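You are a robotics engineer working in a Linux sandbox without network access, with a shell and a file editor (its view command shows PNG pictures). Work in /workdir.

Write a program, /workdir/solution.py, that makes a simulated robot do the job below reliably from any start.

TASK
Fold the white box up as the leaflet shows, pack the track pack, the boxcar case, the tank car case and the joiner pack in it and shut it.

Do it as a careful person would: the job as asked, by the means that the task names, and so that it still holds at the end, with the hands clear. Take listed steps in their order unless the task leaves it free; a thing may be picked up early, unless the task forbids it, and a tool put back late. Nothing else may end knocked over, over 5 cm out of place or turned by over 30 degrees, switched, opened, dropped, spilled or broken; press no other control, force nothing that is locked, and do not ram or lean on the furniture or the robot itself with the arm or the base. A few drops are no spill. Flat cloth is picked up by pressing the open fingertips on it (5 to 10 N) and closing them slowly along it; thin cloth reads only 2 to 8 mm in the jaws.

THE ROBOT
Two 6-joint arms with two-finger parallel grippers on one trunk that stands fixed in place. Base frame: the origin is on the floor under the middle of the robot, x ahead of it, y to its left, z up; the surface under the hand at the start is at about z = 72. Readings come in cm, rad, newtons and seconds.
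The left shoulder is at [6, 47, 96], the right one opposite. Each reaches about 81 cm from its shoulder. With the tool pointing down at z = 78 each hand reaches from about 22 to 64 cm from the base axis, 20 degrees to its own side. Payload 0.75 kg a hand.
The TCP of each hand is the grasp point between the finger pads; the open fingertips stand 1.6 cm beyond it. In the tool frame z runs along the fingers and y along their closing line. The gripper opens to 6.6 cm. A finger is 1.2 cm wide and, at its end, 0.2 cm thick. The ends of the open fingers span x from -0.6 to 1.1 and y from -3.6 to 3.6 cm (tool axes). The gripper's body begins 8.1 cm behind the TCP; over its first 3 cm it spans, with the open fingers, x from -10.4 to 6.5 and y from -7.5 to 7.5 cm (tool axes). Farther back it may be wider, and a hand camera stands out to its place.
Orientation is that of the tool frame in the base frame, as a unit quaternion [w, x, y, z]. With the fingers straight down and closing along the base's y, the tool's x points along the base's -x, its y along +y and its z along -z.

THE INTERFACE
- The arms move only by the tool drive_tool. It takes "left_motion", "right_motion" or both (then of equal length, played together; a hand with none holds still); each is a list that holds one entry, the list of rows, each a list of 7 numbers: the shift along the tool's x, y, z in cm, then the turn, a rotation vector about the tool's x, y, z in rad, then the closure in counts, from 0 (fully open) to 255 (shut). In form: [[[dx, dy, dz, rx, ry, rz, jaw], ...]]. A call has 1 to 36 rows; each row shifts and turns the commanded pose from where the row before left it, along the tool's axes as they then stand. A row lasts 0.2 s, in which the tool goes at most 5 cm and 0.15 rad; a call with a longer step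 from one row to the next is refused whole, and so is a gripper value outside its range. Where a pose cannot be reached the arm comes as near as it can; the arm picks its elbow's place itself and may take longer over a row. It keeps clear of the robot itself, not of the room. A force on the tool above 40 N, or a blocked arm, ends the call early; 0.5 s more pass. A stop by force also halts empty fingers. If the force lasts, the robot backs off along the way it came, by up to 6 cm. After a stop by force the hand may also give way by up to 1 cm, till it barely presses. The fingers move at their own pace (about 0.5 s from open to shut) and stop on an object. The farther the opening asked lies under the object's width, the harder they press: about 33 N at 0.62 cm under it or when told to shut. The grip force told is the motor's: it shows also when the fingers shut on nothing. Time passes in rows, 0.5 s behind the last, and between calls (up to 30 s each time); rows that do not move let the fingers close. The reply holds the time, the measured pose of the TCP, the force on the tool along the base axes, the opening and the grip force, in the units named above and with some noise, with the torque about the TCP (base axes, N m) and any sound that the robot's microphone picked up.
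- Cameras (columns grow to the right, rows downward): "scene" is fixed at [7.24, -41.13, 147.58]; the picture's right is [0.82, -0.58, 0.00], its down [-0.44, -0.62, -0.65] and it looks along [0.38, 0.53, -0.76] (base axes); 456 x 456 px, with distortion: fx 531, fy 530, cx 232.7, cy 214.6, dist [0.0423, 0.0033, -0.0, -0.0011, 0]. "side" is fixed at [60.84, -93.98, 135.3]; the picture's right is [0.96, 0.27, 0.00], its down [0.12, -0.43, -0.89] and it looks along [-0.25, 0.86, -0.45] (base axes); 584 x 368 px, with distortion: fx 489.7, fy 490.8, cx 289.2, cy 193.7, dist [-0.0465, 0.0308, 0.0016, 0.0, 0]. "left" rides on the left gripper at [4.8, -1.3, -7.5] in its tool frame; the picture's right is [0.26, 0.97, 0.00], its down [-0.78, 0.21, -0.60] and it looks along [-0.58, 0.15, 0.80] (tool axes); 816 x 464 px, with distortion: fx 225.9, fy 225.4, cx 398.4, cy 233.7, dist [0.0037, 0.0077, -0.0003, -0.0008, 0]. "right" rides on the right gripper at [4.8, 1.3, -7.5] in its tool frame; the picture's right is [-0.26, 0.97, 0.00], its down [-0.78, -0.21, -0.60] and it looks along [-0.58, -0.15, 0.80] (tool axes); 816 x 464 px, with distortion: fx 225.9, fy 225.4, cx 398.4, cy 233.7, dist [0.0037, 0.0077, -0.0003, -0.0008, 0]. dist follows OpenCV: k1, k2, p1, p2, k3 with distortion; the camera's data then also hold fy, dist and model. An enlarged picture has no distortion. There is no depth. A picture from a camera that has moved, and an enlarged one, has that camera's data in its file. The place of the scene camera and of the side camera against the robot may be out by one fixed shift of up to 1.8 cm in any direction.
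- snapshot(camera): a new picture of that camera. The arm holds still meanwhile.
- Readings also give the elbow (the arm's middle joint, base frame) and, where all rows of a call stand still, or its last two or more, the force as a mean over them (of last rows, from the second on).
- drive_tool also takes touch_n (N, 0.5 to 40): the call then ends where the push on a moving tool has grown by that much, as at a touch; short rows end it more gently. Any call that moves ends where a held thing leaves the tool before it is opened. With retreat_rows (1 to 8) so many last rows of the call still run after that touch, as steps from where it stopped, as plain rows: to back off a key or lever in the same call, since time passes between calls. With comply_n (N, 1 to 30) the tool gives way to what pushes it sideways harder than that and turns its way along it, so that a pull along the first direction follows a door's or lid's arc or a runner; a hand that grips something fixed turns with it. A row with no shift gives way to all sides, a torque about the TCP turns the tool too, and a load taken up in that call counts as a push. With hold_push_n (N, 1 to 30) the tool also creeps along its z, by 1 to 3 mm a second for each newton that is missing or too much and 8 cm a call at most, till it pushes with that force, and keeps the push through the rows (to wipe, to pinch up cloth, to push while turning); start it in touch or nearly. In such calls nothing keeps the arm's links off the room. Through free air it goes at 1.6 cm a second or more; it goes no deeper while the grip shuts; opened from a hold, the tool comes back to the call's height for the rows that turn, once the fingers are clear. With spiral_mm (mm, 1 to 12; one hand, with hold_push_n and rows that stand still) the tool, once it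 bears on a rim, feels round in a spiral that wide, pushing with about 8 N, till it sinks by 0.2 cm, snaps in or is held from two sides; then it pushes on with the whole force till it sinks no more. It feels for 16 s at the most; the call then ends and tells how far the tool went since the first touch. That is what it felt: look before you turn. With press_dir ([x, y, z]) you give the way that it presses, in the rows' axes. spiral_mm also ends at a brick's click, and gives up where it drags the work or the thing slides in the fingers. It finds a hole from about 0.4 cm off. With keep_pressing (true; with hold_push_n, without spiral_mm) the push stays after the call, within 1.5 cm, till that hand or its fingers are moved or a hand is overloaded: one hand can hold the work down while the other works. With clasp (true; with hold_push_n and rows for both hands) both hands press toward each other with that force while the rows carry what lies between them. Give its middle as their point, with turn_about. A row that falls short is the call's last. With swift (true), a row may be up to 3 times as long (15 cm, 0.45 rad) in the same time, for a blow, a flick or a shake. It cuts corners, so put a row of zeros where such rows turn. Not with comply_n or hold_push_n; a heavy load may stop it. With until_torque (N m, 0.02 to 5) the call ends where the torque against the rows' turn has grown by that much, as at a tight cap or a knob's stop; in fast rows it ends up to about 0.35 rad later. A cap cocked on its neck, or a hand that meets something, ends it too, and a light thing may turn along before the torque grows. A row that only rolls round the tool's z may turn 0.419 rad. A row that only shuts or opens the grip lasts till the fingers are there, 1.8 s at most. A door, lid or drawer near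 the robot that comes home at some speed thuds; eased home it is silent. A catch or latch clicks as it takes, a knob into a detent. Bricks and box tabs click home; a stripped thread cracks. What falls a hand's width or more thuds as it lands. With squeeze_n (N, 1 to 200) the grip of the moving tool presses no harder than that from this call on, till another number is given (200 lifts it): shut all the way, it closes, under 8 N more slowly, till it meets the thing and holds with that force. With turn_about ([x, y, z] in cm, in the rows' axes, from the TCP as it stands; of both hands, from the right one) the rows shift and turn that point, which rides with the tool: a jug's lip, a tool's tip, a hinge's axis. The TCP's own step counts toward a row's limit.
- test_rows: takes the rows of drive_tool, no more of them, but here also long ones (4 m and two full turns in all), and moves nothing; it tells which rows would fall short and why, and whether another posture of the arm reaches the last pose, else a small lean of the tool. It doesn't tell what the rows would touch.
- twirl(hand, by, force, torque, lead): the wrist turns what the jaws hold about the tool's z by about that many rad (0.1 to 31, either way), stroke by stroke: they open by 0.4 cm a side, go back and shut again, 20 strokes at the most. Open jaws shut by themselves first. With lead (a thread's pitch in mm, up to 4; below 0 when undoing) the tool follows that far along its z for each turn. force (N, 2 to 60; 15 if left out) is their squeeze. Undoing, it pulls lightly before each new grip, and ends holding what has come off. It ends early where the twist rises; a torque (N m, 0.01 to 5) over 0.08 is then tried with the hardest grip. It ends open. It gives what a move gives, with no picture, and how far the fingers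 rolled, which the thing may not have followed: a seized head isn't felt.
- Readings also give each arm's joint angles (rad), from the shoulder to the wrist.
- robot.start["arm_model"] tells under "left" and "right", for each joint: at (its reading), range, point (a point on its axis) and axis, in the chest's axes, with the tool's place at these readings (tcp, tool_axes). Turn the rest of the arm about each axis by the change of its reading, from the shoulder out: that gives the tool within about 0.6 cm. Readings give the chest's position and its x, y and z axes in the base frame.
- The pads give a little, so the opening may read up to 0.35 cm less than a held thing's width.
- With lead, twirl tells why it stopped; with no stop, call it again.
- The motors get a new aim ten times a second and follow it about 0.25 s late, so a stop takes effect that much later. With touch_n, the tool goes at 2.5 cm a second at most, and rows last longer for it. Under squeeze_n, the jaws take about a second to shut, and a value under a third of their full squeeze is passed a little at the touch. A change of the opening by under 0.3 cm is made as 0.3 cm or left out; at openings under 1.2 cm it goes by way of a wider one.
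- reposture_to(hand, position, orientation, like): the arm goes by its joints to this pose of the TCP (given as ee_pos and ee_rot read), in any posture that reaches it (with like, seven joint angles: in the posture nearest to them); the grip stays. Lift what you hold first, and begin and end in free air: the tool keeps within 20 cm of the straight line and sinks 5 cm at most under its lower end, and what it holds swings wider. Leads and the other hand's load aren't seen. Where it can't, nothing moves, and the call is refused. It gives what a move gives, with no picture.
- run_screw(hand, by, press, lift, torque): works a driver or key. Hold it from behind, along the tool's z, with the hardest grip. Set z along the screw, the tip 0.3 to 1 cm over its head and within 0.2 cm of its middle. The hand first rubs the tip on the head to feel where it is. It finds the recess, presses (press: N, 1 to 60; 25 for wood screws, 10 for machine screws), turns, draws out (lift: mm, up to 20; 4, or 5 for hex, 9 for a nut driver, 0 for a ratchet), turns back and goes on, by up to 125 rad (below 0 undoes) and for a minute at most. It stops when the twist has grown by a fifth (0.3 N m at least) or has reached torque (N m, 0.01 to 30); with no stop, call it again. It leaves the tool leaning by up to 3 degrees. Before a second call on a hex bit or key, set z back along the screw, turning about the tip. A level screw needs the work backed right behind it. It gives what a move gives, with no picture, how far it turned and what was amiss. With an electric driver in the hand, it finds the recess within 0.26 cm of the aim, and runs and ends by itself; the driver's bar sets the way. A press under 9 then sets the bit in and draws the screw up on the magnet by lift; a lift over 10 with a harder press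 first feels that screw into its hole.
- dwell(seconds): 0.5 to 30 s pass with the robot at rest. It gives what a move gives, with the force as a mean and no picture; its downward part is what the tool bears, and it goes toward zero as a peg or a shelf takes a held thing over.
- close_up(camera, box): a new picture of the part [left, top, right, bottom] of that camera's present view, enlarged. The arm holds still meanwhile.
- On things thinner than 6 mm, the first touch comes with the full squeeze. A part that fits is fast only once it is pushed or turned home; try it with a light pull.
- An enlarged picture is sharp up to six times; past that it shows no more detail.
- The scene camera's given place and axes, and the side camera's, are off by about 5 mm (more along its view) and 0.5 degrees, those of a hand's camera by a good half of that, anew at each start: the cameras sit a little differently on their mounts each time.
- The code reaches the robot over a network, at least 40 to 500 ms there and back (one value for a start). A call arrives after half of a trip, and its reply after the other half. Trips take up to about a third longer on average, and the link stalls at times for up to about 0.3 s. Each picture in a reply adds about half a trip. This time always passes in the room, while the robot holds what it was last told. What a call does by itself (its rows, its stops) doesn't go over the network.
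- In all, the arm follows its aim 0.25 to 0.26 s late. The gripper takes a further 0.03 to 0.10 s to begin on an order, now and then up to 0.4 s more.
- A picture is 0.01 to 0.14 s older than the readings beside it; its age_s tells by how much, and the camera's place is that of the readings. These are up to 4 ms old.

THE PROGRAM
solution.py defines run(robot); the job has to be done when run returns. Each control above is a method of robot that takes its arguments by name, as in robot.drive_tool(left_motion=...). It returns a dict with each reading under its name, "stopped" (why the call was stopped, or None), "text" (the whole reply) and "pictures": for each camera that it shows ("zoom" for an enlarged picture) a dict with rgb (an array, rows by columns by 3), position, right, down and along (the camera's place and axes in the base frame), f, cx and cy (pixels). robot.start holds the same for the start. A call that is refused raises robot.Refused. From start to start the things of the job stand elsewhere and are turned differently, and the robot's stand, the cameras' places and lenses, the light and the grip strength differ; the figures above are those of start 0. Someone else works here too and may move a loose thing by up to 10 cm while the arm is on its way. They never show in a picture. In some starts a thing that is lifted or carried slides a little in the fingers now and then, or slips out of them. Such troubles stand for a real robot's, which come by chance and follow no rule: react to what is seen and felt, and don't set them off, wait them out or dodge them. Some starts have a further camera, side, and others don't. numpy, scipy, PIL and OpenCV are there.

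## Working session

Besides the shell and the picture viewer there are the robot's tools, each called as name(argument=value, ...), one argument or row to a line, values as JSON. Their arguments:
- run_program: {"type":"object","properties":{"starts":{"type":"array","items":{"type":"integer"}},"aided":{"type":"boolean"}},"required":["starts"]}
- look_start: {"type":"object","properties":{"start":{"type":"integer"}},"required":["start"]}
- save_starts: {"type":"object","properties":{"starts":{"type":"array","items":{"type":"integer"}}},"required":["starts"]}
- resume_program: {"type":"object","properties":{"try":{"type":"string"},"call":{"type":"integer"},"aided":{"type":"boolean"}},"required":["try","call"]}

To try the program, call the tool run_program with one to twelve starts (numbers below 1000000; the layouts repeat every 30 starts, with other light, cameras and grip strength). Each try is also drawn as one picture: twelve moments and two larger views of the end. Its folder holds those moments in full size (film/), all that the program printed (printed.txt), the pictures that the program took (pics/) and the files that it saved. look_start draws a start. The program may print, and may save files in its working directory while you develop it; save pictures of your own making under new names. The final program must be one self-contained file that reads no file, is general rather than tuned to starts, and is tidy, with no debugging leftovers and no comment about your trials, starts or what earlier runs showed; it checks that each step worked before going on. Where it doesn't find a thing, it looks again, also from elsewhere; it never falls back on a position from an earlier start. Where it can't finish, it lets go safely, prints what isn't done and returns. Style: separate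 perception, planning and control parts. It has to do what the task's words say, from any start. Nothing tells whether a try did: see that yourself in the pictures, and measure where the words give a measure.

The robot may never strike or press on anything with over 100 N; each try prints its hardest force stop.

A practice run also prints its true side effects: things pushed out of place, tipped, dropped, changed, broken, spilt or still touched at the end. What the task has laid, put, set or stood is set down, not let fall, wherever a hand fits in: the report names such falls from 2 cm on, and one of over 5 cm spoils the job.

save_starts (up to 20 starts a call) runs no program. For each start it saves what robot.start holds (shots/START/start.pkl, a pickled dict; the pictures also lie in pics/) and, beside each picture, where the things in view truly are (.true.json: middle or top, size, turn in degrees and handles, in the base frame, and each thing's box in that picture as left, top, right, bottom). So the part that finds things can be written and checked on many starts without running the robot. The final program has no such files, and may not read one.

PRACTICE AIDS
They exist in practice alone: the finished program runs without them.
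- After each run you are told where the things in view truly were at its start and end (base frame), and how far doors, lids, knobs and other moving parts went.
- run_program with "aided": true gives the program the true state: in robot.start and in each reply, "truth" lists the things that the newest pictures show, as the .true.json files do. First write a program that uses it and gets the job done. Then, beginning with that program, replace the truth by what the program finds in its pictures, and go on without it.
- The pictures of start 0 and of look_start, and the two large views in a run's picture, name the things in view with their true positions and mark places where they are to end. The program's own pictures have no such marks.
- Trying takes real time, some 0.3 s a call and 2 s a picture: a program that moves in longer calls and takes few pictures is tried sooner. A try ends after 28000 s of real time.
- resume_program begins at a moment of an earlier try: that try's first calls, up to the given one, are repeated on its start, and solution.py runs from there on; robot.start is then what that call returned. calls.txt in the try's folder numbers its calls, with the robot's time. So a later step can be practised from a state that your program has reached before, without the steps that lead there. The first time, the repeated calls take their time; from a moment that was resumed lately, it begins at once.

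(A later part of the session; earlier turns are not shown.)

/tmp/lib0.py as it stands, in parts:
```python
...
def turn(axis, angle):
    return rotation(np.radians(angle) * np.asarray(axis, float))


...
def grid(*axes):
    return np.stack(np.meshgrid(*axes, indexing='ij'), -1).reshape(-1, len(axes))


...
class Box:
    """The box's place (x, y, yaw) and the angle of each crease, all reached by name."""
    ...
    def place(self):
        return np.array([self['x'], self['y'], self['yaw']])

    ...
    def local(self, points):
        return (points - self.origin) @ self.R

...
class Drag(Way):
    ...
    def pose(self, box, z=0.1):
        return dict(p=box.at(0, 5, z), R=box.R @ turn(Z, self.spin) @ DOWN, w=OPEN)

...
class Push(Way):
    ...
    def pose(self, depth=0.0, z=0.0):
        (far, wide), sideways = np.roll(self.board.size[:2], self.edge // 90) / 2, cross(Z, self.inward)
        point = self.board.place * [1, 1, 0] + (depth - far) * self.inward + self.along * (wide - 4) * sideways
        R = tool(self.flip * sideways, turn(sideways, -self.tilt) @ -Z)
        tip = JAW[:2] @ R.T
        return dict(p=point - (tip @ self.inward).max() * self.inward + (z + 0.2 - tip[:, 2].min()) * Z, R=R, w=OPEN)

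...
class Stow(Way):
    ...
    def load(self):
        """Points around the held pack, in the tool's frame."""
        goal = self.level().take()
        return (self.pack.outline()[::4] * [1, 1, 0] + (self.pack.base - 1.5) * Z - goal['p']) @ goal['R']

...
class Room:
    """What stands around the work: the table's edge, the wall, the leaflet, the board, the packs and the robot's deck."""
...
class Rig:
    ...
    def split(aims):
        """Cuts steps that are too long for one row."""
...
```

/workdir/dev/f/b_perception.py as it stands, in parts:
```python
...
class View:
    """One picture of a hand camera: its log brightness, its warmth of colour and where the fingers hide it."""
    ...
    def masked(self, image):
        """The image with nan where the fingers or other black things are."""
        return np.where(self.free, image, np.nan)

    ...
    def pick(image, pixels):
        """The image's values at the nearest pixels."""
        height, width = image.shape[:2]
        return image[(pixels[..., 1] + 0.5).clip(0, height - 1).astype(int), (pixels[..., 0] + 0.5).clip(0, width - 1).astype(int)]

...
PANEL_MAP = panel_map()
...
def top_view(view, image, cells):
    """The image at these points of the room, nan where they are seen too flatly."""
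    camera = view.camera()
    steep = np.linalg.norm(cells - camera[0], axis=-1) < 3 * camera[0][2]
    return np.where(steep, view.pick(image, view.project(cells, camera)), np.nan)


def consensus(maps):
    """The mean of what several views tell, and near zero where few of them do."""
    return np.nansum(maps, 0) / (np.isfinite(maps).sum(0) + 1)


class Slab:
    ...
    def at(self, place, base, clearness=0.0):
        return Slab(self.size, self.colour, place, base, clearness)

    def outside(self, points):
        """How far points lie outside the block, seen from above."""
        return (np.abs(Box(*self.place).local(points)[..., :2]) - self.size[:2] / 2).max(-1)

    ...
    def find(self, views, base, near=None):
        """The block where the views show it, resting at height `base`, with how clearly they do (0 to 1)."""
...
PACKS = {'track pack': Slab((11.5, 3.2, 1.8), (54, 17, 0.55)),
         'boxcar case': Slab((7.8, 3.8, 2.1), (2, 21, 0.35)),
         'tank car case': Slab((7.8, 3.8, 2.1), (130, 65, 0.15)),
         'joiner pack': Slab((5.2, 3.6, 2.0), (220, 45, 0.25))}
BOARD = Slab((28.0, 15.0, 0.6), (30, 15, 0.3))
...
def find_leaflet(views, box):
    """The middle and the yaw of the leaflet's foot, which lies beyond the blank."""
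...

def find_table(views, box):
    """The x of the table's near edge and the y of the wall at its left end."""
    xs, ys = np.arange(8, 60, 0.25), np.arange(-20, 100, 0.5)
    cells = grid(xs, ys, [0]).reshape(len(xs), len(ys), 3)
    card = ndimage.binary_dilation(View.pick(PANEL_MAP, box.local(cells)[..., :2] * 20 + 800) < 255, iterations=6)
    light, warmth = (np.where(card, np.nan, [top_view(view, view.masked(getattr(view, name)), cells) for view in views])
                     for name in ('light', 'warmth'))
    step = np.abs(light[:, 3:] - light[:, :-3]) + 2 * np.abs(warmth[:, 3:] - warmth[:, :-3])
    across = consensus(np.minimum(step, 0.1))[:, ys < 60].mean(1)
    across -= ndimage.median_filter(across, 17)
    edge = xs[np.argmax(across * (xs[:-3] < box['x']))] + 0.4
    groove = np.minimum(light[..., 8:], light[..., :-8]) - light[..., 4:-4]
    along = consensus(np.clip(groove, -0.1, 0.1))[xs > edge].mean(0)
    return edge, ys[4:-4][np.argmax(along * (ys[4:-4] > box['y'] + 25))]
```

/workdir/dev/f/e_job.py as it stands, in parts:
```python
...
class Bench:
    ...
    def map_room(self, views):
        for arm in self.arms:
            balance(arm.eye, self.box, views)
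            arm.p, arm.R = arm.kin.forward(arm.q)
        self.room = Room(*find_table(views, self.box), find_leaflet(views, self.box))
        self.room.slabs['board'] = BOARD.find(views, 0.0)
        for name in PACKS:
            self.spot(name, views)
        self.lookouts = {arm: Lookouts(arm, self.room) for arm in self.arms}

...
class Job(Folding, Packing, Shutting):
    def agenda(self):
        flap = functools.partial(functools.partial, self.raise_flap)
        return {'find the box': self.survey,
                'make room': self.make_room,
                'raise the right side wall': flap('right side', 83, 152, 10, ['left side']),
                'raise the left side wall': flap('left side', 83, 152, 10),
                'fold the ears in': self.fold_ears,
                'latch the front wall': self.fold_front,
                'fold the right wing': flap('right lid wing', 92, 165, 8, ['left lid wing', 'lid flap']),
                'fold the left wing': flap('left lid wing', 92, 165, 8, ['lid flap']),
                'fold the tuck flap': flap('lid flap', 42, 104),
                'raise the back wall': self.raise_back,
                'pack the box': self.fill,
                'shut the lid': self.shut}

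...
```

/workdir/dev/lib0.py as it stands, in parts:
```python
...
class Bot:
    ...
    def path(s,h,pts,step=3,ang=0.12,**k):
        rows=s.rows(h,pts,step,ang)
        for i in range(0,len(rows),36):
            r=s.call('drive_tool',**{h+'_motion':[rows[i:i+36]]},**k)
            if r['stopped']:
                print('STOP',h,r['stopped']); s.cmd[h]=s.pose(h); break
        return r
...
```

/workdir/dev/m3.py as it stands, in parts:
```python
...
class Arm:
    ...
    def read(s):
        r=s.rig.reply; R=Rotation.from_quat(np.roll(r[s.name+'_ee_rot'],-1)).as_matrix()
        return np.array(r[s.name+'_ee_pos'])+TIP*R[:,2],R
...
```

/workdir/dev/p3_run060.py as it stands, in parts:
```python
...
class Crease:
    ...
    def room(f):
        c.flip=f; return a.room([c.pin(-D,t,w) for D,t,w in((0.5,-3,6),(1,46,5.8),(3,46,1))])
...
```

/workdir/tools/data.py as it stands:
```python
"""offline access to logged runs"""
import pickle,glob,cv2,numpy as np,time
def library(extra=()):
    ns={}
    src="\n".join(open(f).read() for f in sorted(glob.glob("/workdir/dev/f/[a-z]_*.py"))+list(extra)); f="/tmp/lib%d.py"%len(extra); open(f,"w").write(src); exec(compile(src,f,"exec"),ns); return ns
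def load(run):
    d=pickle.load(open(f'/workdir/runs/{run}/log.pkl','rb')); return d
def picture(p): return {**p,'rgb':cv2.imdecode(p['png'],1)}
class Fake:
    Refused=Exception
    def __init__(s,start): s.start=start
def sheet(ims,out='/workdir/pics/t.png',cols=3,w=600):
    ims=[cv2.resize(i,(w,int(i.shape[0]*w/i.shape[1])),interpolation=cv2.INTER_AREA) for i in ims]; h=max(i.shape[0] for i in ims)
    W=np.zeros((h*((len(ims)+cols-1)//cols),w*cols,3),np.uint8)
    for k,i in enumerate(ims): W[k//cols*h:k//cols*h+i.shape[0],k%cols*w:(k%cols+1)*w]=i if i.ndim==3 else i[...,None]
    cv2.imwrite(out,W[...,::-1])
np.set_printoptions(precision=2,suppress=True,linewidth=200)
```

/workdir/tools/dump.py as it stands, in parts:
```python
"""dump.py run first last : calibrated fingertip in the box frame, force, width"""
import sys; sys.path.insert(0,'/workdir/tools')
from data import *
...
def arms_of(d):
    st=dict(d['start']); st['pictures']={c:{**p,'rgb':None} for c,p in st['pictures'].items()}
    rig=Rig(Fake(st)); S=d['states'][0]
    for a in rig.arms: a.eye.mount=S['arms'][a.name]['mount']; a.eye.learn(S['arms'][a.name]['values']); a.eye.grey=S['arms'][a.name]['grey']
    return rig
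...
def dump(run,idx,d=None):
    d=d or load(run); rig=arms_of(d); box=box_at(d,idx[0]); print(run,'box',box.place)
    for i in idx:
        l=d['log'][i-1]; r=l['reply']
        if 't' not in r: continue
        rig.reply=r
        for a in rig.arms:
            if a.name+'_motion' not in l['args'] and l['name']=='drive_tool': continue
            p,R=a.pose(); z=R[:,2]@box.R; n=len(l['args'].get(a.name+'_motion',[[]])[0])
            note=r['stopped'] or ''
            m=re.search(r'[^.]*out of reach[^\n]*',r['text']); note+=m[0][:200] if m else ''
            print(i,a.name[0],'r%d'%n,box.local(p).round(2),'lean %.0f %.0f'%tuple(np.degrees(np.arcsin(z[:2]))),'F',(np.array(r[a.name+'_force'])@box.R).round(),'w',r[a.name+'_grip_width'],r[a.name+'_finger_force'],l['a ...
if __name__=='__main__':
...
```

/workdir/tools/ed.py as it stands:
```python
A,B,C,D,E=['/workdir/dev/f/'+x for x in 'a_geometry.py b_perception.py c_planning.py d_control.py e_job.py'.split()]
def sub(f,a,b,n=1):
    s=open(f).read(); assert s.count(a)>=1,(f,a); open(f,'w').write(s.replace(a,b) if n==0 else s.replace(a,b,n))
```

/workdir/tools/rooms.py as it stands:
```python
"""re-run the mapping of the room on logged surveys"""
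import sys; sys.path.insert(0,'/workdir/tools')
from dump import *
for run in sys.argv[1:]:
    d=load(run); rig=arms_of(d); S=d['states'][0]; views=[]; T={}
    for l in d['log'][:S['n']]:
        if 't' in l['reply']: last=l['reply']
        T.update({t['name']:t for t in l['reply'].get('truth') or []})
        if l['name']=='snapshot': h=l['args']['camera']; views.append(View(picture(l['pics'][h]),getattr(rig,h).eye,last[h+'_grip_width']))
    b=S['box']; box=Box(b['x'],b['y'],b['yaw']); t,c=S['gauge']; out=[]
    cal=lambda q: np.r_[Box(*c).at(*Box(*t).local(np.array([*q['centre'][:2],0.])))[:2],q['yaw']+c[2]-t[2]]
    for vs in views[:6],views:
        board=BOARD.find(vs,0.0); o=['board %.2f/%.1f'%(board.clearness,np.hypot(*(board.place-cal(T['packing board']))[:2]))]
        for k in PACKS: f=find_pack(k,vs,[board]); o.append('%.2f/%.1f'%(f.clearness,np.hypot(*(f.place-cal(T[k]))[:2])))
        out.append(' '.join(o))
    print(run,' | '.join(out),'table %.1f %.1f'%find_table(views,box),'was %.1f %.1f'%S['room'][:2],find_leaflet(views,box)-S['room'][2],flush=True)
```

```bash
cd /workdir && cat > /tmp/tb.py <<'EOF'
import sys; sys.path.insert(0,'/workdir/tools')
from dump import *
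ims=[]
for run in sys.argv[1:]:
    d=load(run); rig=arms_of(d); S=d['states'][0]; views=[]
    for l in d['log'][:S['n']]:
        if 't' in l['reply']: last=l['reply']
        if l['name']=='snapshot': h=l['args']['camera']; views.append(View(picture(l['pics'][h]),getattr(rig,h).eye,last[h+'_grip_width']))
    b=S['box']; box=Box(b['x'],b['y'],b['yaw'])
    xs, ys = np.arange(8, 80, 0.25), np.arange(-60, 100, 0.25)
    cells = grid(xs, ys, [0]).reshape(len(xs), len(ys), 3)
    rgb=np.stack([np.nanmedian([top_view(v,v.masked(v.rgb[...,c]/v.eye.grey[c]*128),cells) for v in views],0) for c in range(3)],-1)
    im=np.nan_to_num(rgb).clip(0,255).astype(np.uint8)[::-1,::-1].copy(); e,w=find_table(views,box)
    cv2.line(im,(0,int((80-e)*4)),(30,int((80-e)*4)),(255,0,0),2); cv2.putText(im,run,(10,30),0,0.6,(0,255,0),2); ims.append(im); print(run,box.place,S['room'][:3],e)
sheet(ims,cols=2,w=640)
EOF
OMP_NUM_THREADS=1 python3 /tmp/tb.py 067_start76 067_start24 067_start82 067_start71 067_start20 067_start26 2>&1 | grep -v Warn | grep -v nanmed; python3 -c "
import pickle
R=pickle.load(open('/workdir/dev/rooms.pkl','rb'))
for n in range(30): r=R[n]; print(n,round(r['edge'],1),round(r['leaf'][0]-r['edge'],1),round(r['box'][0]-r['edge'],1),end=' | ')
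"
```

```text
067_start76 [48.44 29.77 -2.26] (np.float64(32.65), np.float64(83.5), array([74.69, 14.  ,  6.5 ])) 11.4
067_start24 [42.57  7.37 13.75] (np.float64(10.4), np.float64(64.0), array([66.57,  8.5 ,  0.  ])) 15.4
067_start82 [48.48 26.34 21.03] (np.float64(31.65), np.float64(79.5), array([75.73, 27.5 , -2.  ])) 31.65
067_start71 [36.65 35.14 32.47] (np.float64(16.15), np.float64(89.0), array([57.15, 41.5 ,  3.  ])) 16.15
067_start20 [50.66 24.04  5.89] (np.float64(26.65), np.float64(84.5), array([71.16, 28.5 ,  0.5 ])) 26.9
067_start26 [41.1  16.45 17.  ] (np.float64(21.9), np.float64(69.0), array([66.6, 12. , -4.5])) 22.15
0 21.6 41.0 19.2 | 1 12.6 50.4 29.0 | 2 14.4 49.2 25.7 | 3 27.6 39.8 19.8 | 4 24.2 43.4 22.8 | 5 14.6 45.6 19.2 | 6 19.4 37.7 13.2 | 7 23.4 40.1 18.8 | 8 21.6 38.6 19.6 | 9 24.9 38.4 14.2 | 10 21.9 37.8 14.1 | 11 20.9 36.6 16.4 | 12 22.9 67.4 20.7 | 13 30.6 44.6 18.2 | 14 16.4 39.0 14.7 | 15 21.2 42.2 15.0 | 16 13.4 61.2 33.7 | 17 24.6 69.1 23.8 | 18 22.2 41.1 16.8 | 19 15.6 47.9 16.5 | 20 25.9 43.7 24.7 | 21 13.9 54.3 31.5 | 22 18.4 58.6 30.3 | 23 9.2 61.8 39.1 | 24 26.2 38.8 15.8 | 25 17.2 44.3 20.2 | 26 12.4 54.2 28.4 | 27 21.6 43.9 21.2 | 28 27.4 42.8 14.8 | 29 23.2 45.9 19.6 | 
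```

View /workdir/pics/t.png

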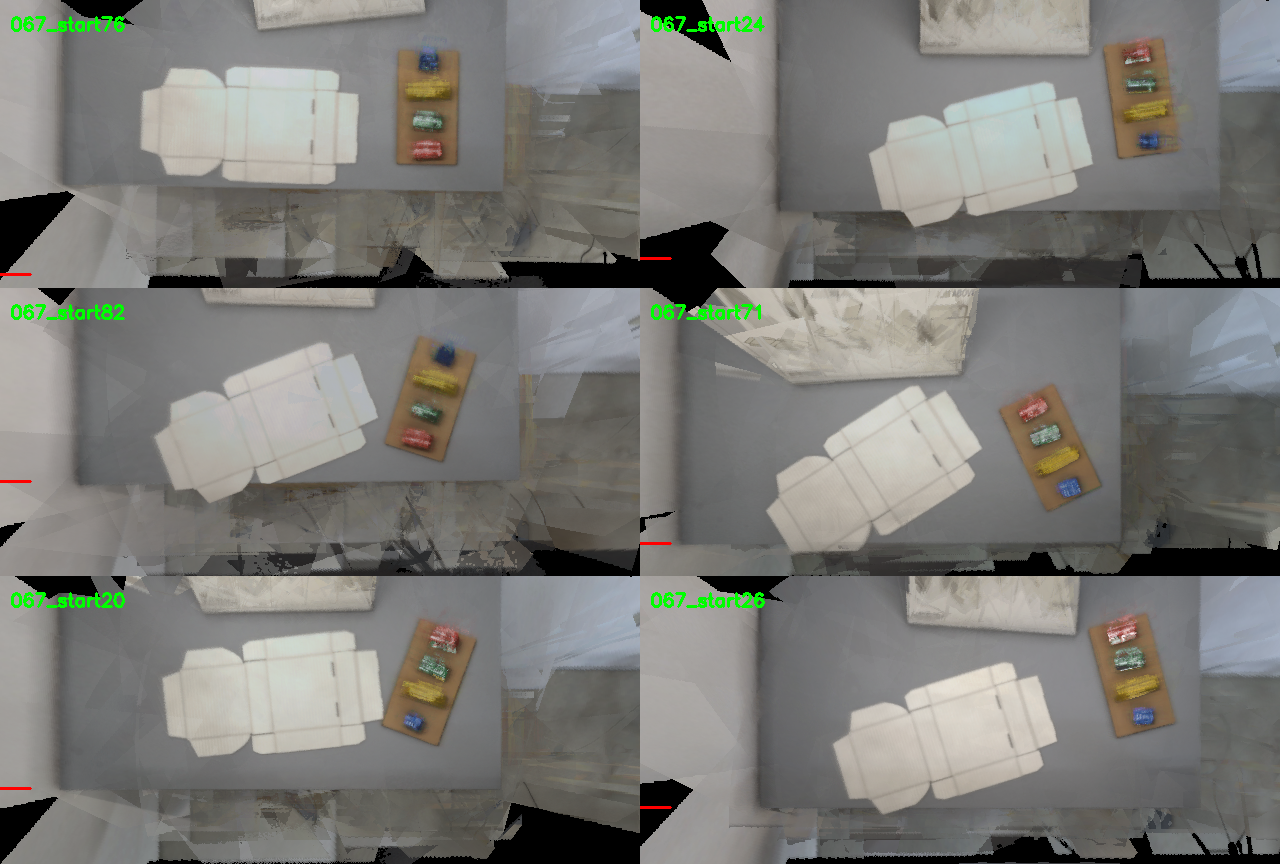

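```bash
cd /workdir && ls runs/*/log.pkl | tail -42 | tr '\n' ' '; cat > /tmp/tb2.py <<'EOF'
import sys; sys.path.insert(0,'/workdir/tools')
from dump import *
import os
out={}
for f in sorted(glob.glob('/workdir/runs/06[0-7]_*/log.pkl'))[::-1]:
    run=f.split('/')[-2]; lay=int(run.split('start')[1])%30
    try:
        d=load(run); rig=arms_of(d); S=d['states'][0]; views=[]
        for l in d['log'][:S['n']]:
            if 't' in l['reply']: last=l['reply']
            if l['name']=='snapshot' and l['tag'] in('find the box','survey'): h=l['args']['camera']; views.append(View(picture(l['pics'][h]),getattr(rig,h).eye,last[h+'_grip_width']))
        if len(views)<12: continue
    except Exception as e: print(run,repr(e)); continue
    b=S['box']; box=Box(b['x'],b['y'],b['yaw'])
    xs, ys = np.arange(8, 60, 0.25), np.arange(-20, 100, 0.5)
    cells = grid(xs, ys, [0]).reshape(len(xs), len(ys), 3)
    card = ndimage.binary_dilation(View.pick(PANEL_MAP, box.local(cells)[..., :2] * 20 + 800) < 255, iterations=6)
    light, warmth = (np.where(card, np.nan, [top_view(view, view.masked(getattr(view, name)), cells) for view in views]).astype(np.float32) for name in ('light', 'warmth'))
    out[run]=dict(light=light,warmth=warmth,box=box.place,room=S['room'],lay=lay); print(run,len(views),end='; ',flush=True)
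pickle.dump(out,open('/tmp/tables.pkl','wb'))
EOF
OMP_NUM_THREADS=1 python3 /tmp/tb2.py; python3 -c "import matplotlib; print(matplotlib.__version__)"
```

```text
runs/061_start6/log.pkl runs/061_start8/log.pkl runs/062_start0/log.pkl runs/062_start15/log.pkl runs/062_start20/log.pkl runs/062_start6/log.pkl runs/063_start0/log.pkl runs/063_start13/log.pkl runs/063_start15/log.pkl runs/063_start18/log.pkl runs/063_start20/log.pkl runs/063_start24/log.pkl runs/063_start7/log.pkl runs/063_start9/log.pkl runs/064_start32/log.pkl runs/064_start37/log.pkl runs/064_start38/log.pkl runs/064_start46/log.pkl runs/064_start51/log.pkl runs/064_start59/log.pkl runs/065_start14/log.pkl runs/065_start17/log.pkl runs/065_start22/log.pkl runs/065_start29/log.pkl runs/065_start8/log.pkl runs/066_start65/log.pkl runs/066_start68/log.pkl runs/066_start72/log.pkl runs/066_start76/log.pkl runs/066_start77/log.pkl runs/066_start82/log.pkl runs/066_start88/log.pkl runs/067_start20/log.pkl runs/067_start21/log.pkl runs/067_start24/log.pkl runs/067_start26/log.pkl runs/067_start71/log.pkl runs/067_start74/log.pkl runs/067_start76/log.pkl runs/067_start77/log.pkl runs/067_start82/log.pkl runs/067_start89/log.pkl 067_start89 22; 067_start82 22; 067_start77 22; 067_start76 22; 067_start74 22; 067_start71 22; 067_start26 22; 067_start24 22; 067_start21 22; 067_start20 22; 066_start88 22; 066_start82 22; 066_start77 22; 066_start76 22; 066_start72 22; 066_start68 22; 066_start65 22; 065_start8 22; 065_start29 22; 065_start22 22; 065_start17 22; 065_start14 22; 064_start59 22; 064_start51 22; 064_start46 22; 064_start38 22; 064_start37 22; 064_start32 22; 062_start20 IndexError('list index out of range')
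062_start15 IndexError('list index out of range')
062_start0 IndexError('list index out of range')
061_start8 KeyError('states')
061_start6 KeyError('states')
061_start29 KeyError('states')
061_start24 KeyError('states')
061_start20 KeyError('states')
061_start14 KeyError('states')
061_start11 KeyError('states')
061_start0 KeyError('states')
060_start15 TypeError('list indices must be integers or slices, not str')Traceback (most recent call last):
  File "<string>", line 1, in <module>
    import matplotlib; print(matplotlib.__version__)
    ^^^^^^^^^^^^^^^^^
ModuleNotFoundError: No module named 'matplotlib'
```

```bash
cd /workdir && cat > /tmp/tb3.py <<'EOF'
import sys; sys.path.insert(0,'/workdir/tools')
from dump import *
import warnings; warnings.simplefilter('ignore')
T=pickle.load(open('/tmp/tables.pkl','rb')); xs, ys = np.arange(8, 60, 0.25), np.arange(-20, 100, 0.5); ims=[]
for run,t in T.items():
    light,warmth=t['light'],t['warmth']
    step = np.abs(light[:, 3:] - light[:, :-3]) + 2 * np.abs(warmth[:, 3:] - warmth[:, :-3])
    use=(ys>0)&(ys<60)
    rough=np.nanmedian(step[:,:,use].swapaxes(0,1).reshape(len(xs)-3,-1),1)
    im=np.full((120,len(xs)*2,3),255,np.uint8)
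    cv2.polylines(im,[np.c_[np.arange(len(rough))*2,119-np.nan_to_num(rough)*800].astype(np.int32)],False,(0,0,0),1)
    for x,c in (t['room'][0],(255,0,0)),(t['box'][0],(0,0,255)): cv2.line(im,(int((x-8.4)*8),0),(int((x-8.4)*8),12),c,2)
    cv2.putText(im,run+' L%d'%t['lay'],(220,30),0,0.5,(0,150,0),1); im[-1]=128; ims.append(im)
sheet(ims,cols=4,w=416)
EOF
OMP_NUM_THREADS=1 python3 /tmp/tb3.py
```

```text
(no output)
```

View /workdir/pics/t.png

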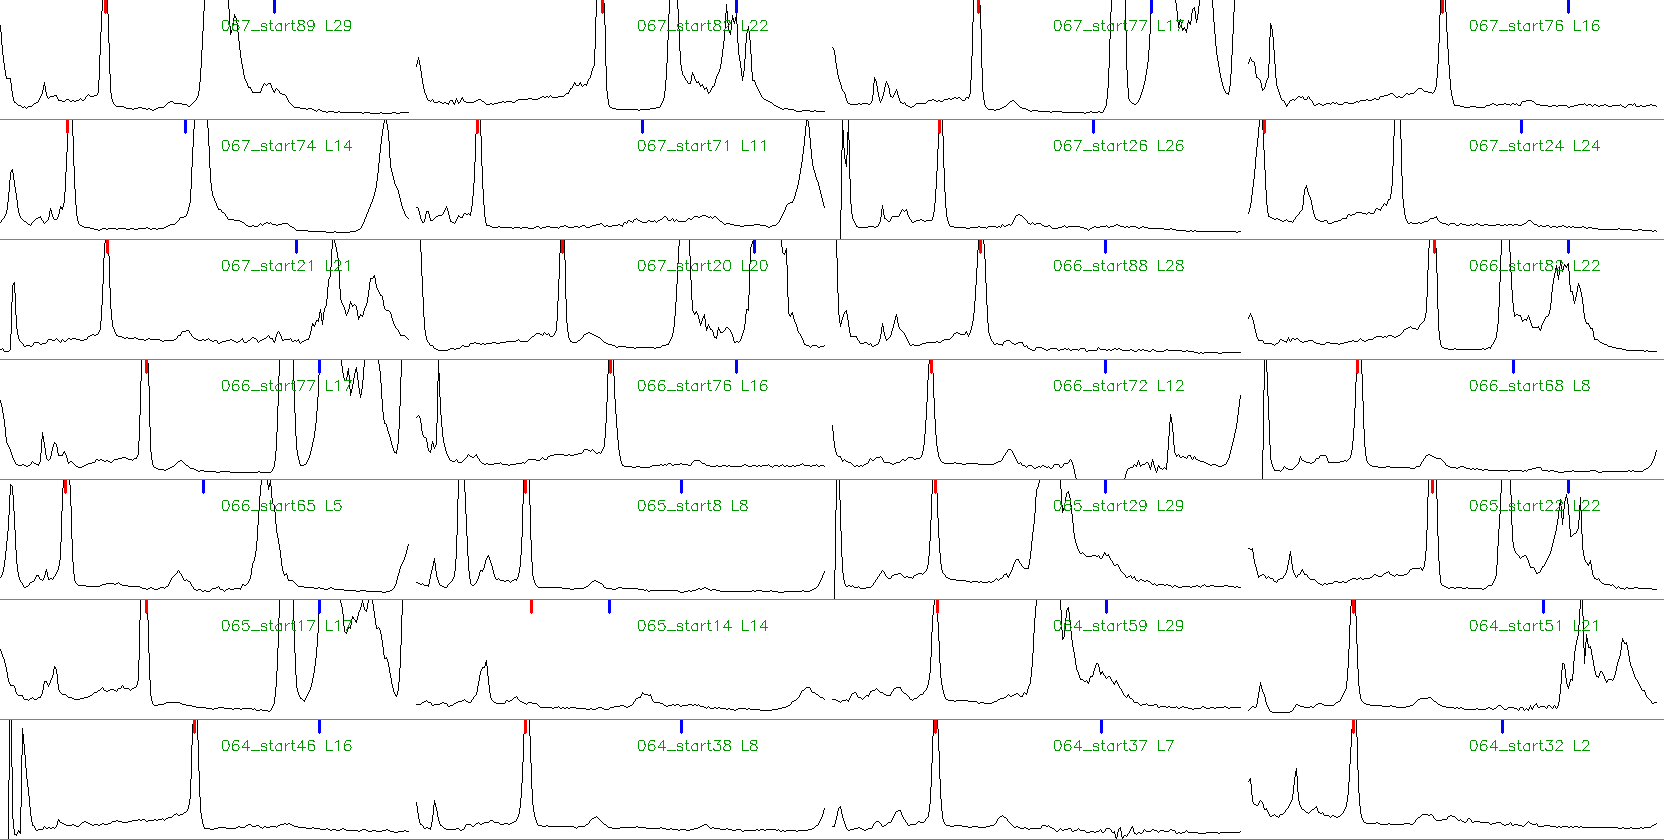

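```bash
cd /workdir && cat > /tmp/tb3.py <<'EOF'
import sys; sys.path.insert(0,'/workdir/tools')
from dump import *
import warnings; warnings.simplefilter('ignore')
T=pickle.load(open('/tmp/tables.pkl','rb')); xs, ys = np.arange(8, 60, 0.25), np.arange(-20, 100, 0.5); ims=[]
cells = grid(xs, ys, [0]).reshape(len(xs), len(ys), 3)
for run,t in T.items():
    on=BOARD.at(t['room'][3]['board'][0],0).outside(cells)<2.5
    light,warmth=(np.where(on,np.nan,t[k]) for k in('light','warmth'))
    step = np.abs(light[:, 3:] - light[:, :-3]) + 2 * np.abs(warmth[:, 3:] - warmth[:, :-3])
    across=np.ma.median(np.ma.masked_invalid(step[...,ys<60]),axis=(0,2)).filled(0)
    across-=ndimage.median_filter(across,17)
    peaks=(across==ndimage.maximum_filter(across,9))&(xs[:-3]<t['box'][0]-8)
    edge=xs[np.argmax(peaks*(np.minimum(across,0.045)+xs[:-3]/2000))]+0.4
    im=np.full((120,len(xs)*2,3),255,np.uint8)
    cv2.polylines(im,[np.c_[np.arange(len(across))*2,110-across*800].astype(np.int32)],False,(0,0,0),1)
    for x,c in (edge,(255,0,0)),(t['box'][0],(0,0,255)): cv2.line(im,(int((x-8.4)*8),0),(int((x-8.4)*8),12),c,2)
    cv2.putText(im,run+' L%d %.1f'%(t['lay'],edge),(200,30),0,0.5,(0,150,0),1); im[-1]=128; ims.append(im)
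sheet(ims,cols=4,w=416)
EOF
OMP_NUM_THREADS=1 python3 /tmp/tb3.py
```

```text
(no output)
```

View /workdir/pics/t.png

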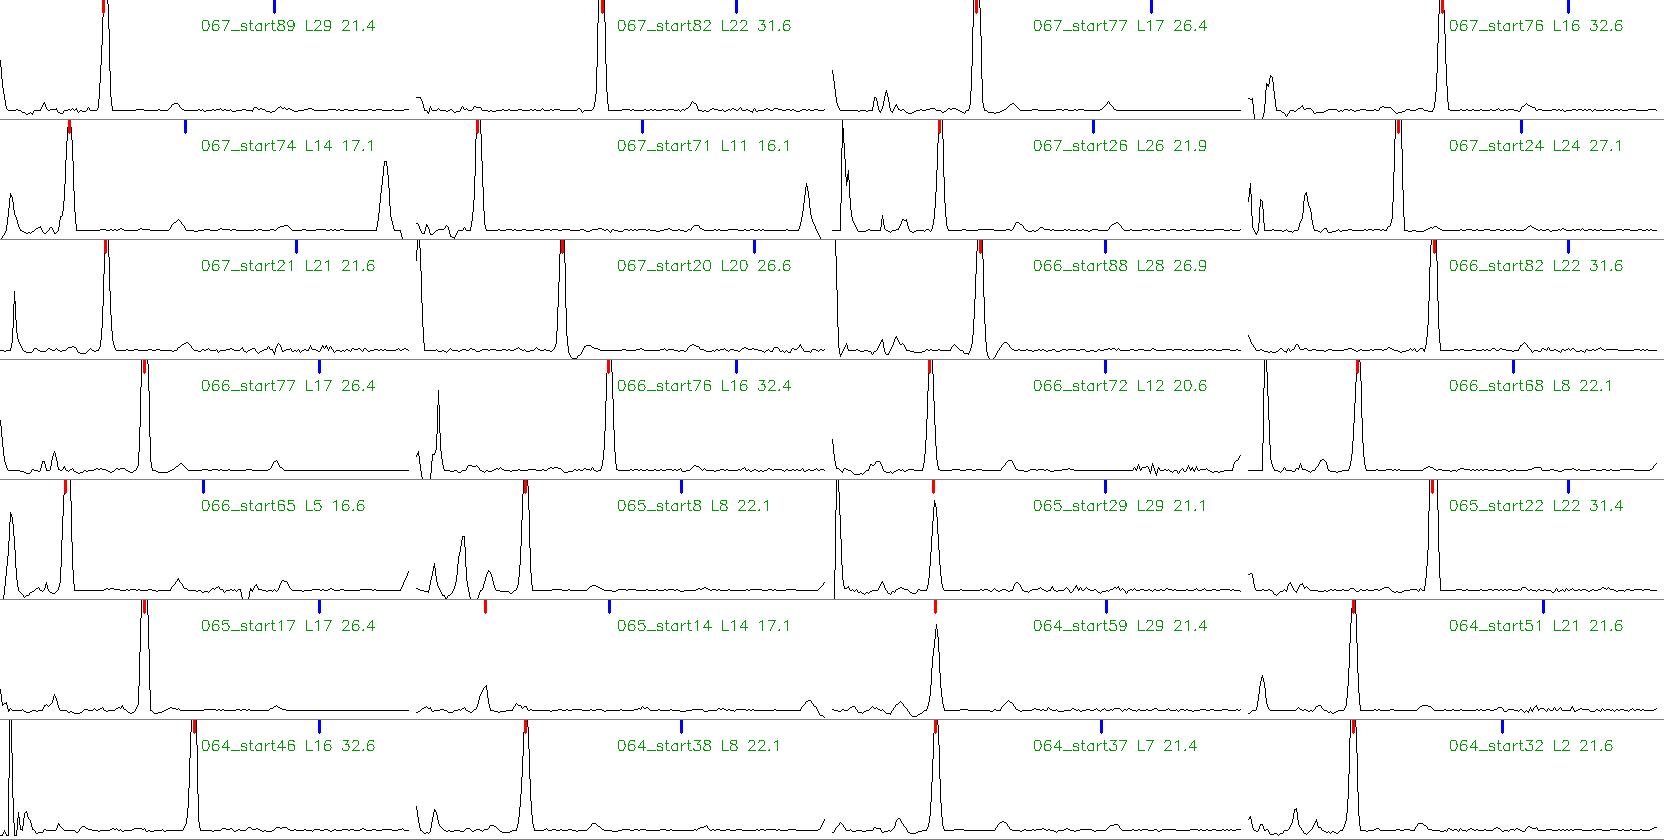

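```bash
cd /workdir && cat > /tmp/e4.py <<'EOF'
import sys; sys.path.insert(0,'/workdir/tools')
from ed import *
s=open(B).read(); i=s.index('def find_table'); s=s[:i]+'''def find_table(views, box, board):
    """The x of the table's near edge, which is the last straight step before the box, and the y of the wall."""
    xs, ys = np.arange(8, 60, 0.25), np.arange(-20, 100, 0.5)
    cells = grid(xs, ys, [0]).reshape(len(xs), len(ys), 3)
    covered = (View.pick(PANEL_MAP, box.local(cells)[..., :2] * 20 + 800) < 255) | (board.outside(cells) < 0)
    covered = ndimage.binary_dilation(covered, iterations=6)
    light, warmth = (np.where(covered, np.nan, [top_view(v, v.masked(getattr(v, name)), cells) for v in views])
                     for name in ('light', 'warmth'))
    step = np.abs(light[:, 3:] - light[:, :-3]) + 2 * np.abs(warmth[:, 3:] - warmth[:, :-3])
    across = np.ma.median(np.ma.masked_invalid(step[..., ys < 60]), axis=(0, 2)).filled(0)
    across -= ndimage.median_filter(across, 17)
    peaks = (across == ndimage.maximum_filter(across, 9)) & (xs[:-3] < box['x'] - 8)
    edge = xs[np.argmax(peaks * (np.minimum(across, 0.03) + xs[:-3] / 4000))] + 0.5
    groove = np.minimum(light[..., 8:], light[..., :-8]) - light[..., 4:-4]
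    along = consensus(np.clip(groove, -0.1, 0.1))[xs > edge].mean(0)
    return edge, ys[4:-4][np.argmax(along * (ys[4:-4] > box['y'] + 25))]


'''; open(B,'w').write(s)
sub(E,'''        self.room = Room(*find_table(views, self.box), find_leaflet(views, self.box))
        self.room.slabs['board'] = BOARD.find(views, 0.0)
''','''        board = BOARD.find(views, 0.0)
        self.room = Room(*find_table(views, self.box, board), find_leaflet(views, self.box))
        self.room.slabs['board'] = board
''')
sub('/workdir/tools/rooms.py',"find_table(views,box)","find_table(views,box,board)")
sub('/workdir/tools/rooms.py',"'was %.1f %.1f'","'early %.1f %.1f'%find_table(views[:6],box,board),'was %.1f %.1f'")
sub('/workdir/tools/rooms.py',"        for k in PACKS: f=","        for k in PACKS if '-p' in sys.argv else (): f=")
EOF
python3 /tmp/e4.py; (OMP_NUM_THREADS=1 python3 tools/rooms.py 066_start{65,68,72,76,77,82,88} 067_start20 065_start{14,29,8} 064_start{32,37} > /tmp/o1.txt 2>&1 & OMP_NUM_THREADS=1 python3 tools/rooms.py 067_start{21,24,26,71,74,76,77,82,89} 064_start{38,46,51,59} > /tmp/o2.txt 2>&1; wait); cat /tmp/o1.txt /tmp/o2.txt | cut -c1-140
```

```text
066_start65 board 0.66/0.0 | board 0.70/0.1 table 16.8 84.0 early 16.8 84.0 was 16.6 84.0 [ 0.   0.5 -0.5]
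066_start68 board 0.64/0.1 | board 0.64/0.1 table 22.2 74.0 early 22.2 74.0 was 22.1 74.0 [0. 0. 0.]
066_start72 board 0.62/0.2 | board 0.64/0.2 table 20.8 79.5 early 20.8 79.5 was 20.9 79.5 [ 0.  -0.5  0. ]
066_start76 board 0.63/0.3 | board 0.68/0.3 table 32.5 83.5 early 32.5 83.5 was 32.6 83.5 [ 0.   0.  -0.5]
066_start77 board 0.67/0.1 | board 0.67/0.1 table 26.5 79.0 early 26.8 79.0 was 26.6 79.0 [0. 0. 0.]
066_start82 board 0.58/0.1 | board 0.59/0.2 table 31.8 79.5 early 31.8 79.5 was 31.6 79.5 [0.  0.  1.5]
066_start88 board 0.70/0.3 | board 0.70/0.3 table 27.0 68.5 early 27.2 69.0 was 26.9 68.5 [ 0.  -0.5 -0.5]
067_start20 board 0.59/0.1 | board 0.64/0.1 table 26.8 84.5 early 26.8 84.5 was 26.6 84.5 [0. 0. 0.]
Traceback (most recent call last):
  File "/workdir/tools/rooms.py", line 10, in <module>
    b=S['box']; box=Box(b['x'],b['y'],b['yaw']); t,c=S['gauge']; out=[]
                                                 ^^^
TypeError: cannot unpack non-iterable NoneType object
067_start21 board 0.70/0.1 | board 0.69/0.1 table 21.8 84.0 early 21.8 84.0 was 21.9 84.0 [0. 0. 0.]
067_start24 board 0.65/0.3 | board 0.73/0.3 table 27.2 64.5 early 27.2 65.0 was 10.4 64.0 [0. 0. 0.]
067_start26 board 0.68/0.1 | board 0.70/0.1 table 22.0 69.0 early 22.0 69.5 was 21.9 69.0 [0. 0. 0.]
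067_start71 board 0.69/0.2 | board 0.65/0.2 table 16.2 89.0 early 16.2 89.0 was 16.1 89.0 [0. 0. 0.]
067_start74 board 0.59/0.1 | board 0.61/0.2 table 17.2 89.0 early 17.0 89.0 was 16.9 89.0 [0. 0. 0.]
067_start76 board 0.60/0.3 | board 0.69/0.3 table 32.8 83.5 early 32.5 83.5 was 32.6 83.5 [0.25 0.   0.5 ]
067_start77 board 0.65/0.1 | board 0.65/0.1 table 26.5 79.0 early 26.5 79.0 was 26.6 79.0 [-0.25  0.   -0.5 ]
067_start82 board 0.58/0.2 | board 0.62/0.2 table 31.8 79.5 early 31.8 79.5 was 31.6 79.5 [0.  0.5 0.5]
067_start89 board 0.55/0.3 | board 0.56/0.3 table 21.5 84.5 early 21.5 84.5 was 21.6 84.5 [0. 0. 0.]
064_start38 board 0.69/0.1 | board 0.70/0.1 table 22.2 74.0 early 22.2 74.0 was 22.1 74.0 [0. 0. 0.]
064_start46 board 0.62/0.3 | board 0.67/0.3 table 32.8 83.0 early 32.8 83.5 was 32.6 83.0 [0. 0. 0.]
064_start51 board 0.70/0.1 | board 0.66/0.1 table 21.8 84.5 early 21.5 84.5 was 21.6 84.5 [0. 0. 0.]
064_start59 board 0.55/0.3 | board 0.65/0.3 table 21.5 84.5 early 21.2 84.5 was 21.6 84.5 [ 0.   1.  -0.5]
```

```bash
cd /workdir && cat > /tmp/push.py <<'EOF'
import sys; sys.path.insert(0,'/workdir/tools')
from dump import *
for run,a,b in (('067_start74',60,70),('067_start74',91,101),('067_start82',57,67),('067_start89',58,68),('067_start71',62,72),('067_start20',59,69)):
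    d=load(run); rig=arms_of(d); S=d['states'][0]; board=BOARD.at(*S['room'][3]['board']); inward=turn(Z,board.place[2]+270)@X; T=None; print(run)
    for i in range(a-8,b):
        l=d['log'][i]; r=l['reply']; t=[x for x in r.get('truth') or [] if x['name']=='packing board']; T=t[0] if t else T
        if i<a or 't' not in r or 'left_motion' not in l['args']: continue
        rig.reply=r; p,R=rig.left.pose(); F=np.array(r['left_force'])
        print(' ',i+1,'r%d'%len(l['args']['left_motion'][0]),'depth %.2f z %.2f'%((p-board.place*[1,1,0])@inward+7.5,p[2]),'Fin %.1f Fz %.1f'%(F@inward,F[2]),T and (T['centre'][:2],T['yaw']),'fresh' if t else '',r['stopped'] or '')
EOF
OMP_NUM_THREADS=1 python3 /tmp/push.py
```

```text
067_start74
  61 r36 depth -13.16 z 15.30 Fin -1.8 Fz -0.4 ([44.9, -3.4], 71.0) fresh 
  62 r15 depth -1.23 z 6.49 Fin -3.9 Fz 2.8 ([44.9, -3.4], 71.0) fresh 
  63 r3 depth -1.08 z 1.47 Fin -4.8 Fz 4.4 ([44.9, -3.4], 71.0) fresh 
  64 r1 depth -1.11 z 1.29 Fin 3.9 Fz -3.5 ([44.9, -3.4], 71.0) fresh 
  65 r1 depth -1.23 z 0.90 Fin 4.9 Fz -7.1 ([44.9, -3.4], 71.0) fresh 
  66 r5 depth -0.47 z 0.56 Fin -4.3 Fz 3.0 ([44.9, -3.4], 71.0) fresh 
  67 r1 depth -0.34 z 0.63 Fin -5.1 Fz 3.6 ([44.9, -3.4], 71.0) fresh 
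  68 r1 depth -0.32 z 0.51 Fin 0.0 Fz 3.5 ([44.9, -3.4], 71.0) fresh 
  69 r11 depth 0.47 z 0.50 Fin -15.0 Fz 11.6 ([44.7, -4.1], 73.0) fresh 
  70 r3 depth 1.02 z 5.98 Fin 0.4 Fz -4.3 ([44.6, -4.1], 73.0) fresh 
067_start74
  92 r36 depth -7.04 z 11.71 Fin -3.4 Fz 0.9 ([44.6, -4.1], 73.0) fresh 
  93 r15 depth -0.12 z 6.36 Fin -3.9 Fz 1.8 ([44.6, -4.1], 73.0) fresh 
  94 r3 depth -0.12 z 1.09 Fin -5.5 Fz 2.9 ([44.6, -4.1], 73.0) fresh 
  95 r1 depth -0.04 z 0.99 Fin 4.6 Fz -4.0 ([44.6, -4.1], 73.0) fresh 
  96 r1 depth -0.29 z 0.94 Fin -0.7 Fz -2.6 ([44.6, -4.1], 73.0) fresh 
  97 r5 depth 0.48 z 0.72 Fin -7.2 Fz 3.5 ([44.6, -4.1], 73.0) fresh 
  98 r1 depth 0.64 z 0.35 Fin -3.3 Fz 4.5 ([44.6, -4.1], 73.0) fresh 
  99 r9 depth 1.08 z 0.35 Fin -13.7 Fz 11.2 ([44.5, -4.6], 74.0) fresh 
  100 r3 depth 1.15 z 6.03 Fin 4.3 Fz -3.2 ([44.5, -4.6], 74.0) fresh 
  101 r36 depth -19.94 z 15.76 Fin -0.3 Fz -2.2 ([44.5, -4.6], 74.0)  
067_start82
  58 r36 depth -14.73 z 15.85 Fin -2.5 Fz -0.6 ([51.8, -8.4], -108.0)  
  59 r16 depth -1.00 z 6.86 Fin 0.1 Fz 3.0 ([51.8, -8.4], -108.0) fresh 
  60 r3 depth -1.03 z 1.47 Fin -5.6 Fz 3.7 ([51.8, -8.4], -108.0) fresh 
  61 r1 depth -1.09 z 1.23 Fin 5.7 Fz -2.7 ([51.8, -8.4], -108.0) fresh 
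  62 r1 depth -1.21 z 1.25 Fin 4.8 Fz -3.6 ([51.8, -8.4], -108.0) fresh 
  63 r5 depth -0.53 z 0.68 Fin -6.8 Fz 3.7 ([51.8, -8.4], -108.0) fresh 
  64 r1 depth -0.47 z 0.33 Fin 4.4 Fz -4.5 ([51.8, -8.4], -108.0) fresh 
  65 r1 depth -0.40 z 0.31 Fin 4.8 Fz -5.0 ([51.8, -8.4], -108.0) fresh 
  66 r11 depth 1.45 z 0.26 Fin -11.9 Fz 6.8 ([51.5, -9.7], -105.0) fresh 
  67 r3 depth 1.31 z 5.97 Fin -0.0 Fz -4.8 ([51.5, -9.7], -105.0) fresh 
067_start89
  59 r36 depth -15.07 z 17.30 Fin 0.8 Fz -0.2 ([42.1, -6.6], 47.0) fresh 
  60 r19 depth -1.00 z 6.28 Fin -0.4 Fz 1.4 ([42.1, -6.6], 47.0) fresh 
  61 r3 depth -1.01 z 1.25 Fin -0.2 Fz 3.3 ([42.1, -6.6], 47.0) fresh 
  62 r1 depth -1.11 z 0.98 Fin -1.0 Fz 3.0 ([42.1, -6.6], 47.0) fresh 
  63 r1 depth -1.21 z 0.72 Fin -0.2 Fz 2.4 ([42.1, -6.6], 47.0) fresh 
  64 r5 depth -0.71 z 0.17 Fin -1.6 Fz 3.2 ([42.1, -6.6], 47.0) fresh 
  65 r1 depth -0.49 z 0.06 Fin 0.8 Fz -2.3 ([42.1, -6.6], 47.0) fresh 
  66 r1 depth -0.42 z 0.08 Fin -0.0 Fz -3.2 ([42.1, -6.6], 47.0) fresh 
  67 r11 depth 2.16 z 0.05 Fin -5.5 Fz 5.3 ([41.3, -8.7], 53.0) fresh 
  68 r3 depth 1.58 z 5.65 Fin 0.6 Fz -4.0 ([41.3, -8.7], 53.0) fresh 
067_start71
  63 r36 depth -9.05 z 14.11 Fin -8.4 Fz 0.5 ([40.4, -2.9], 115.0) fresh 
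  64 r14 depth -1.17 z 6.06 Fin -1.2 Fz 2.0 ([40.4, -2.9], 115.0) fresh 
  65 r3 depth -1.10 z 0.85 Fin 1.3 Fz 2.1 ([40.4, -2.9], 115.0) fresh 
  66 r1 depth -1.23 z 0.92 Fin -3.4 Fz -2.6 ([40.4, -2.9], 115.0) fresh 
  67 r1 depth -1.15 z 0.98 Fin -1.8 Fz -2.9 ([40.4, -2.9], 115.0) fresh 
  68 r5 depth -0.33 z 0.23 Fin -11.1 Fz 2.7 ([40.4, -2.9], 115.0) fresh 
  69 r11 depth 3.03 z -0.15 Fin -18.1 Fz 6.8 ([42.1, -5.7], 117.0) fresh 
  70 r3 depth 1.61 z 5.74 Fin 0.2 Fz -4.4 ([42.1, -5.7], 117.0) fresh 
  71 r36 depth -17.86 z 15.38 Fin 8.9 Fz -0.7 ([42.1, -5.7], 117.0)  
  72 r2 depth -17.87 z 15.38 Fin 8.9 Fz -2.4 ([42.1, -5.7], 117.0)  
067_start20
  60 r36 depth -15.85 z 16.78 Fin -1.6 Fz 0.1 ([53.1, -7.5], 70.0)  
  61 r18 depth -1.69 z 6.02 Fin -4.8 Fz 2.4 ([53.1, -7.5], 70.0) fresh 
  62 r3 depth -1.68 z 1.23 Fin -3.2 Fz 3.5 ([53.1, -7.5], 70.0) fresh 
  63 r1 depth -1.77 z 0.50 Fin 5.0 Fz -5.8 ([53.1, -7.5], 70.0) fresh 
  64 r1 depth -1.80 z 1.06 Fin 4.3 Fz -5.3 ([53.1, -7.5], 70.0) fresh 
  65 r5 depth -0.98 z 0.76 Fin -4.5 Fz 2.7 ([53.1, -7.5], 70.0) fresh 
  66 r1 depth -1.15 z 0.36 Fin -5.4 Fz 2.8 ([53.1, -7.5], 70.0) fresh 
  67 r1 depth -1.06 z 0.33 Fin -3.5 Fz 3.3 ([53.1, -7.5], 70.0) fresh 
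  68 r11 depth 0.81 z 0.41 Fin -9.9 Fz 8.6 ([53.4, -8.8], 72.0) fresh 
  69 r3 depth 0.73 z 5.99 Fin 2.6 Fz -4.3 ([53.4, -8.8], 72.0) fresh 
```

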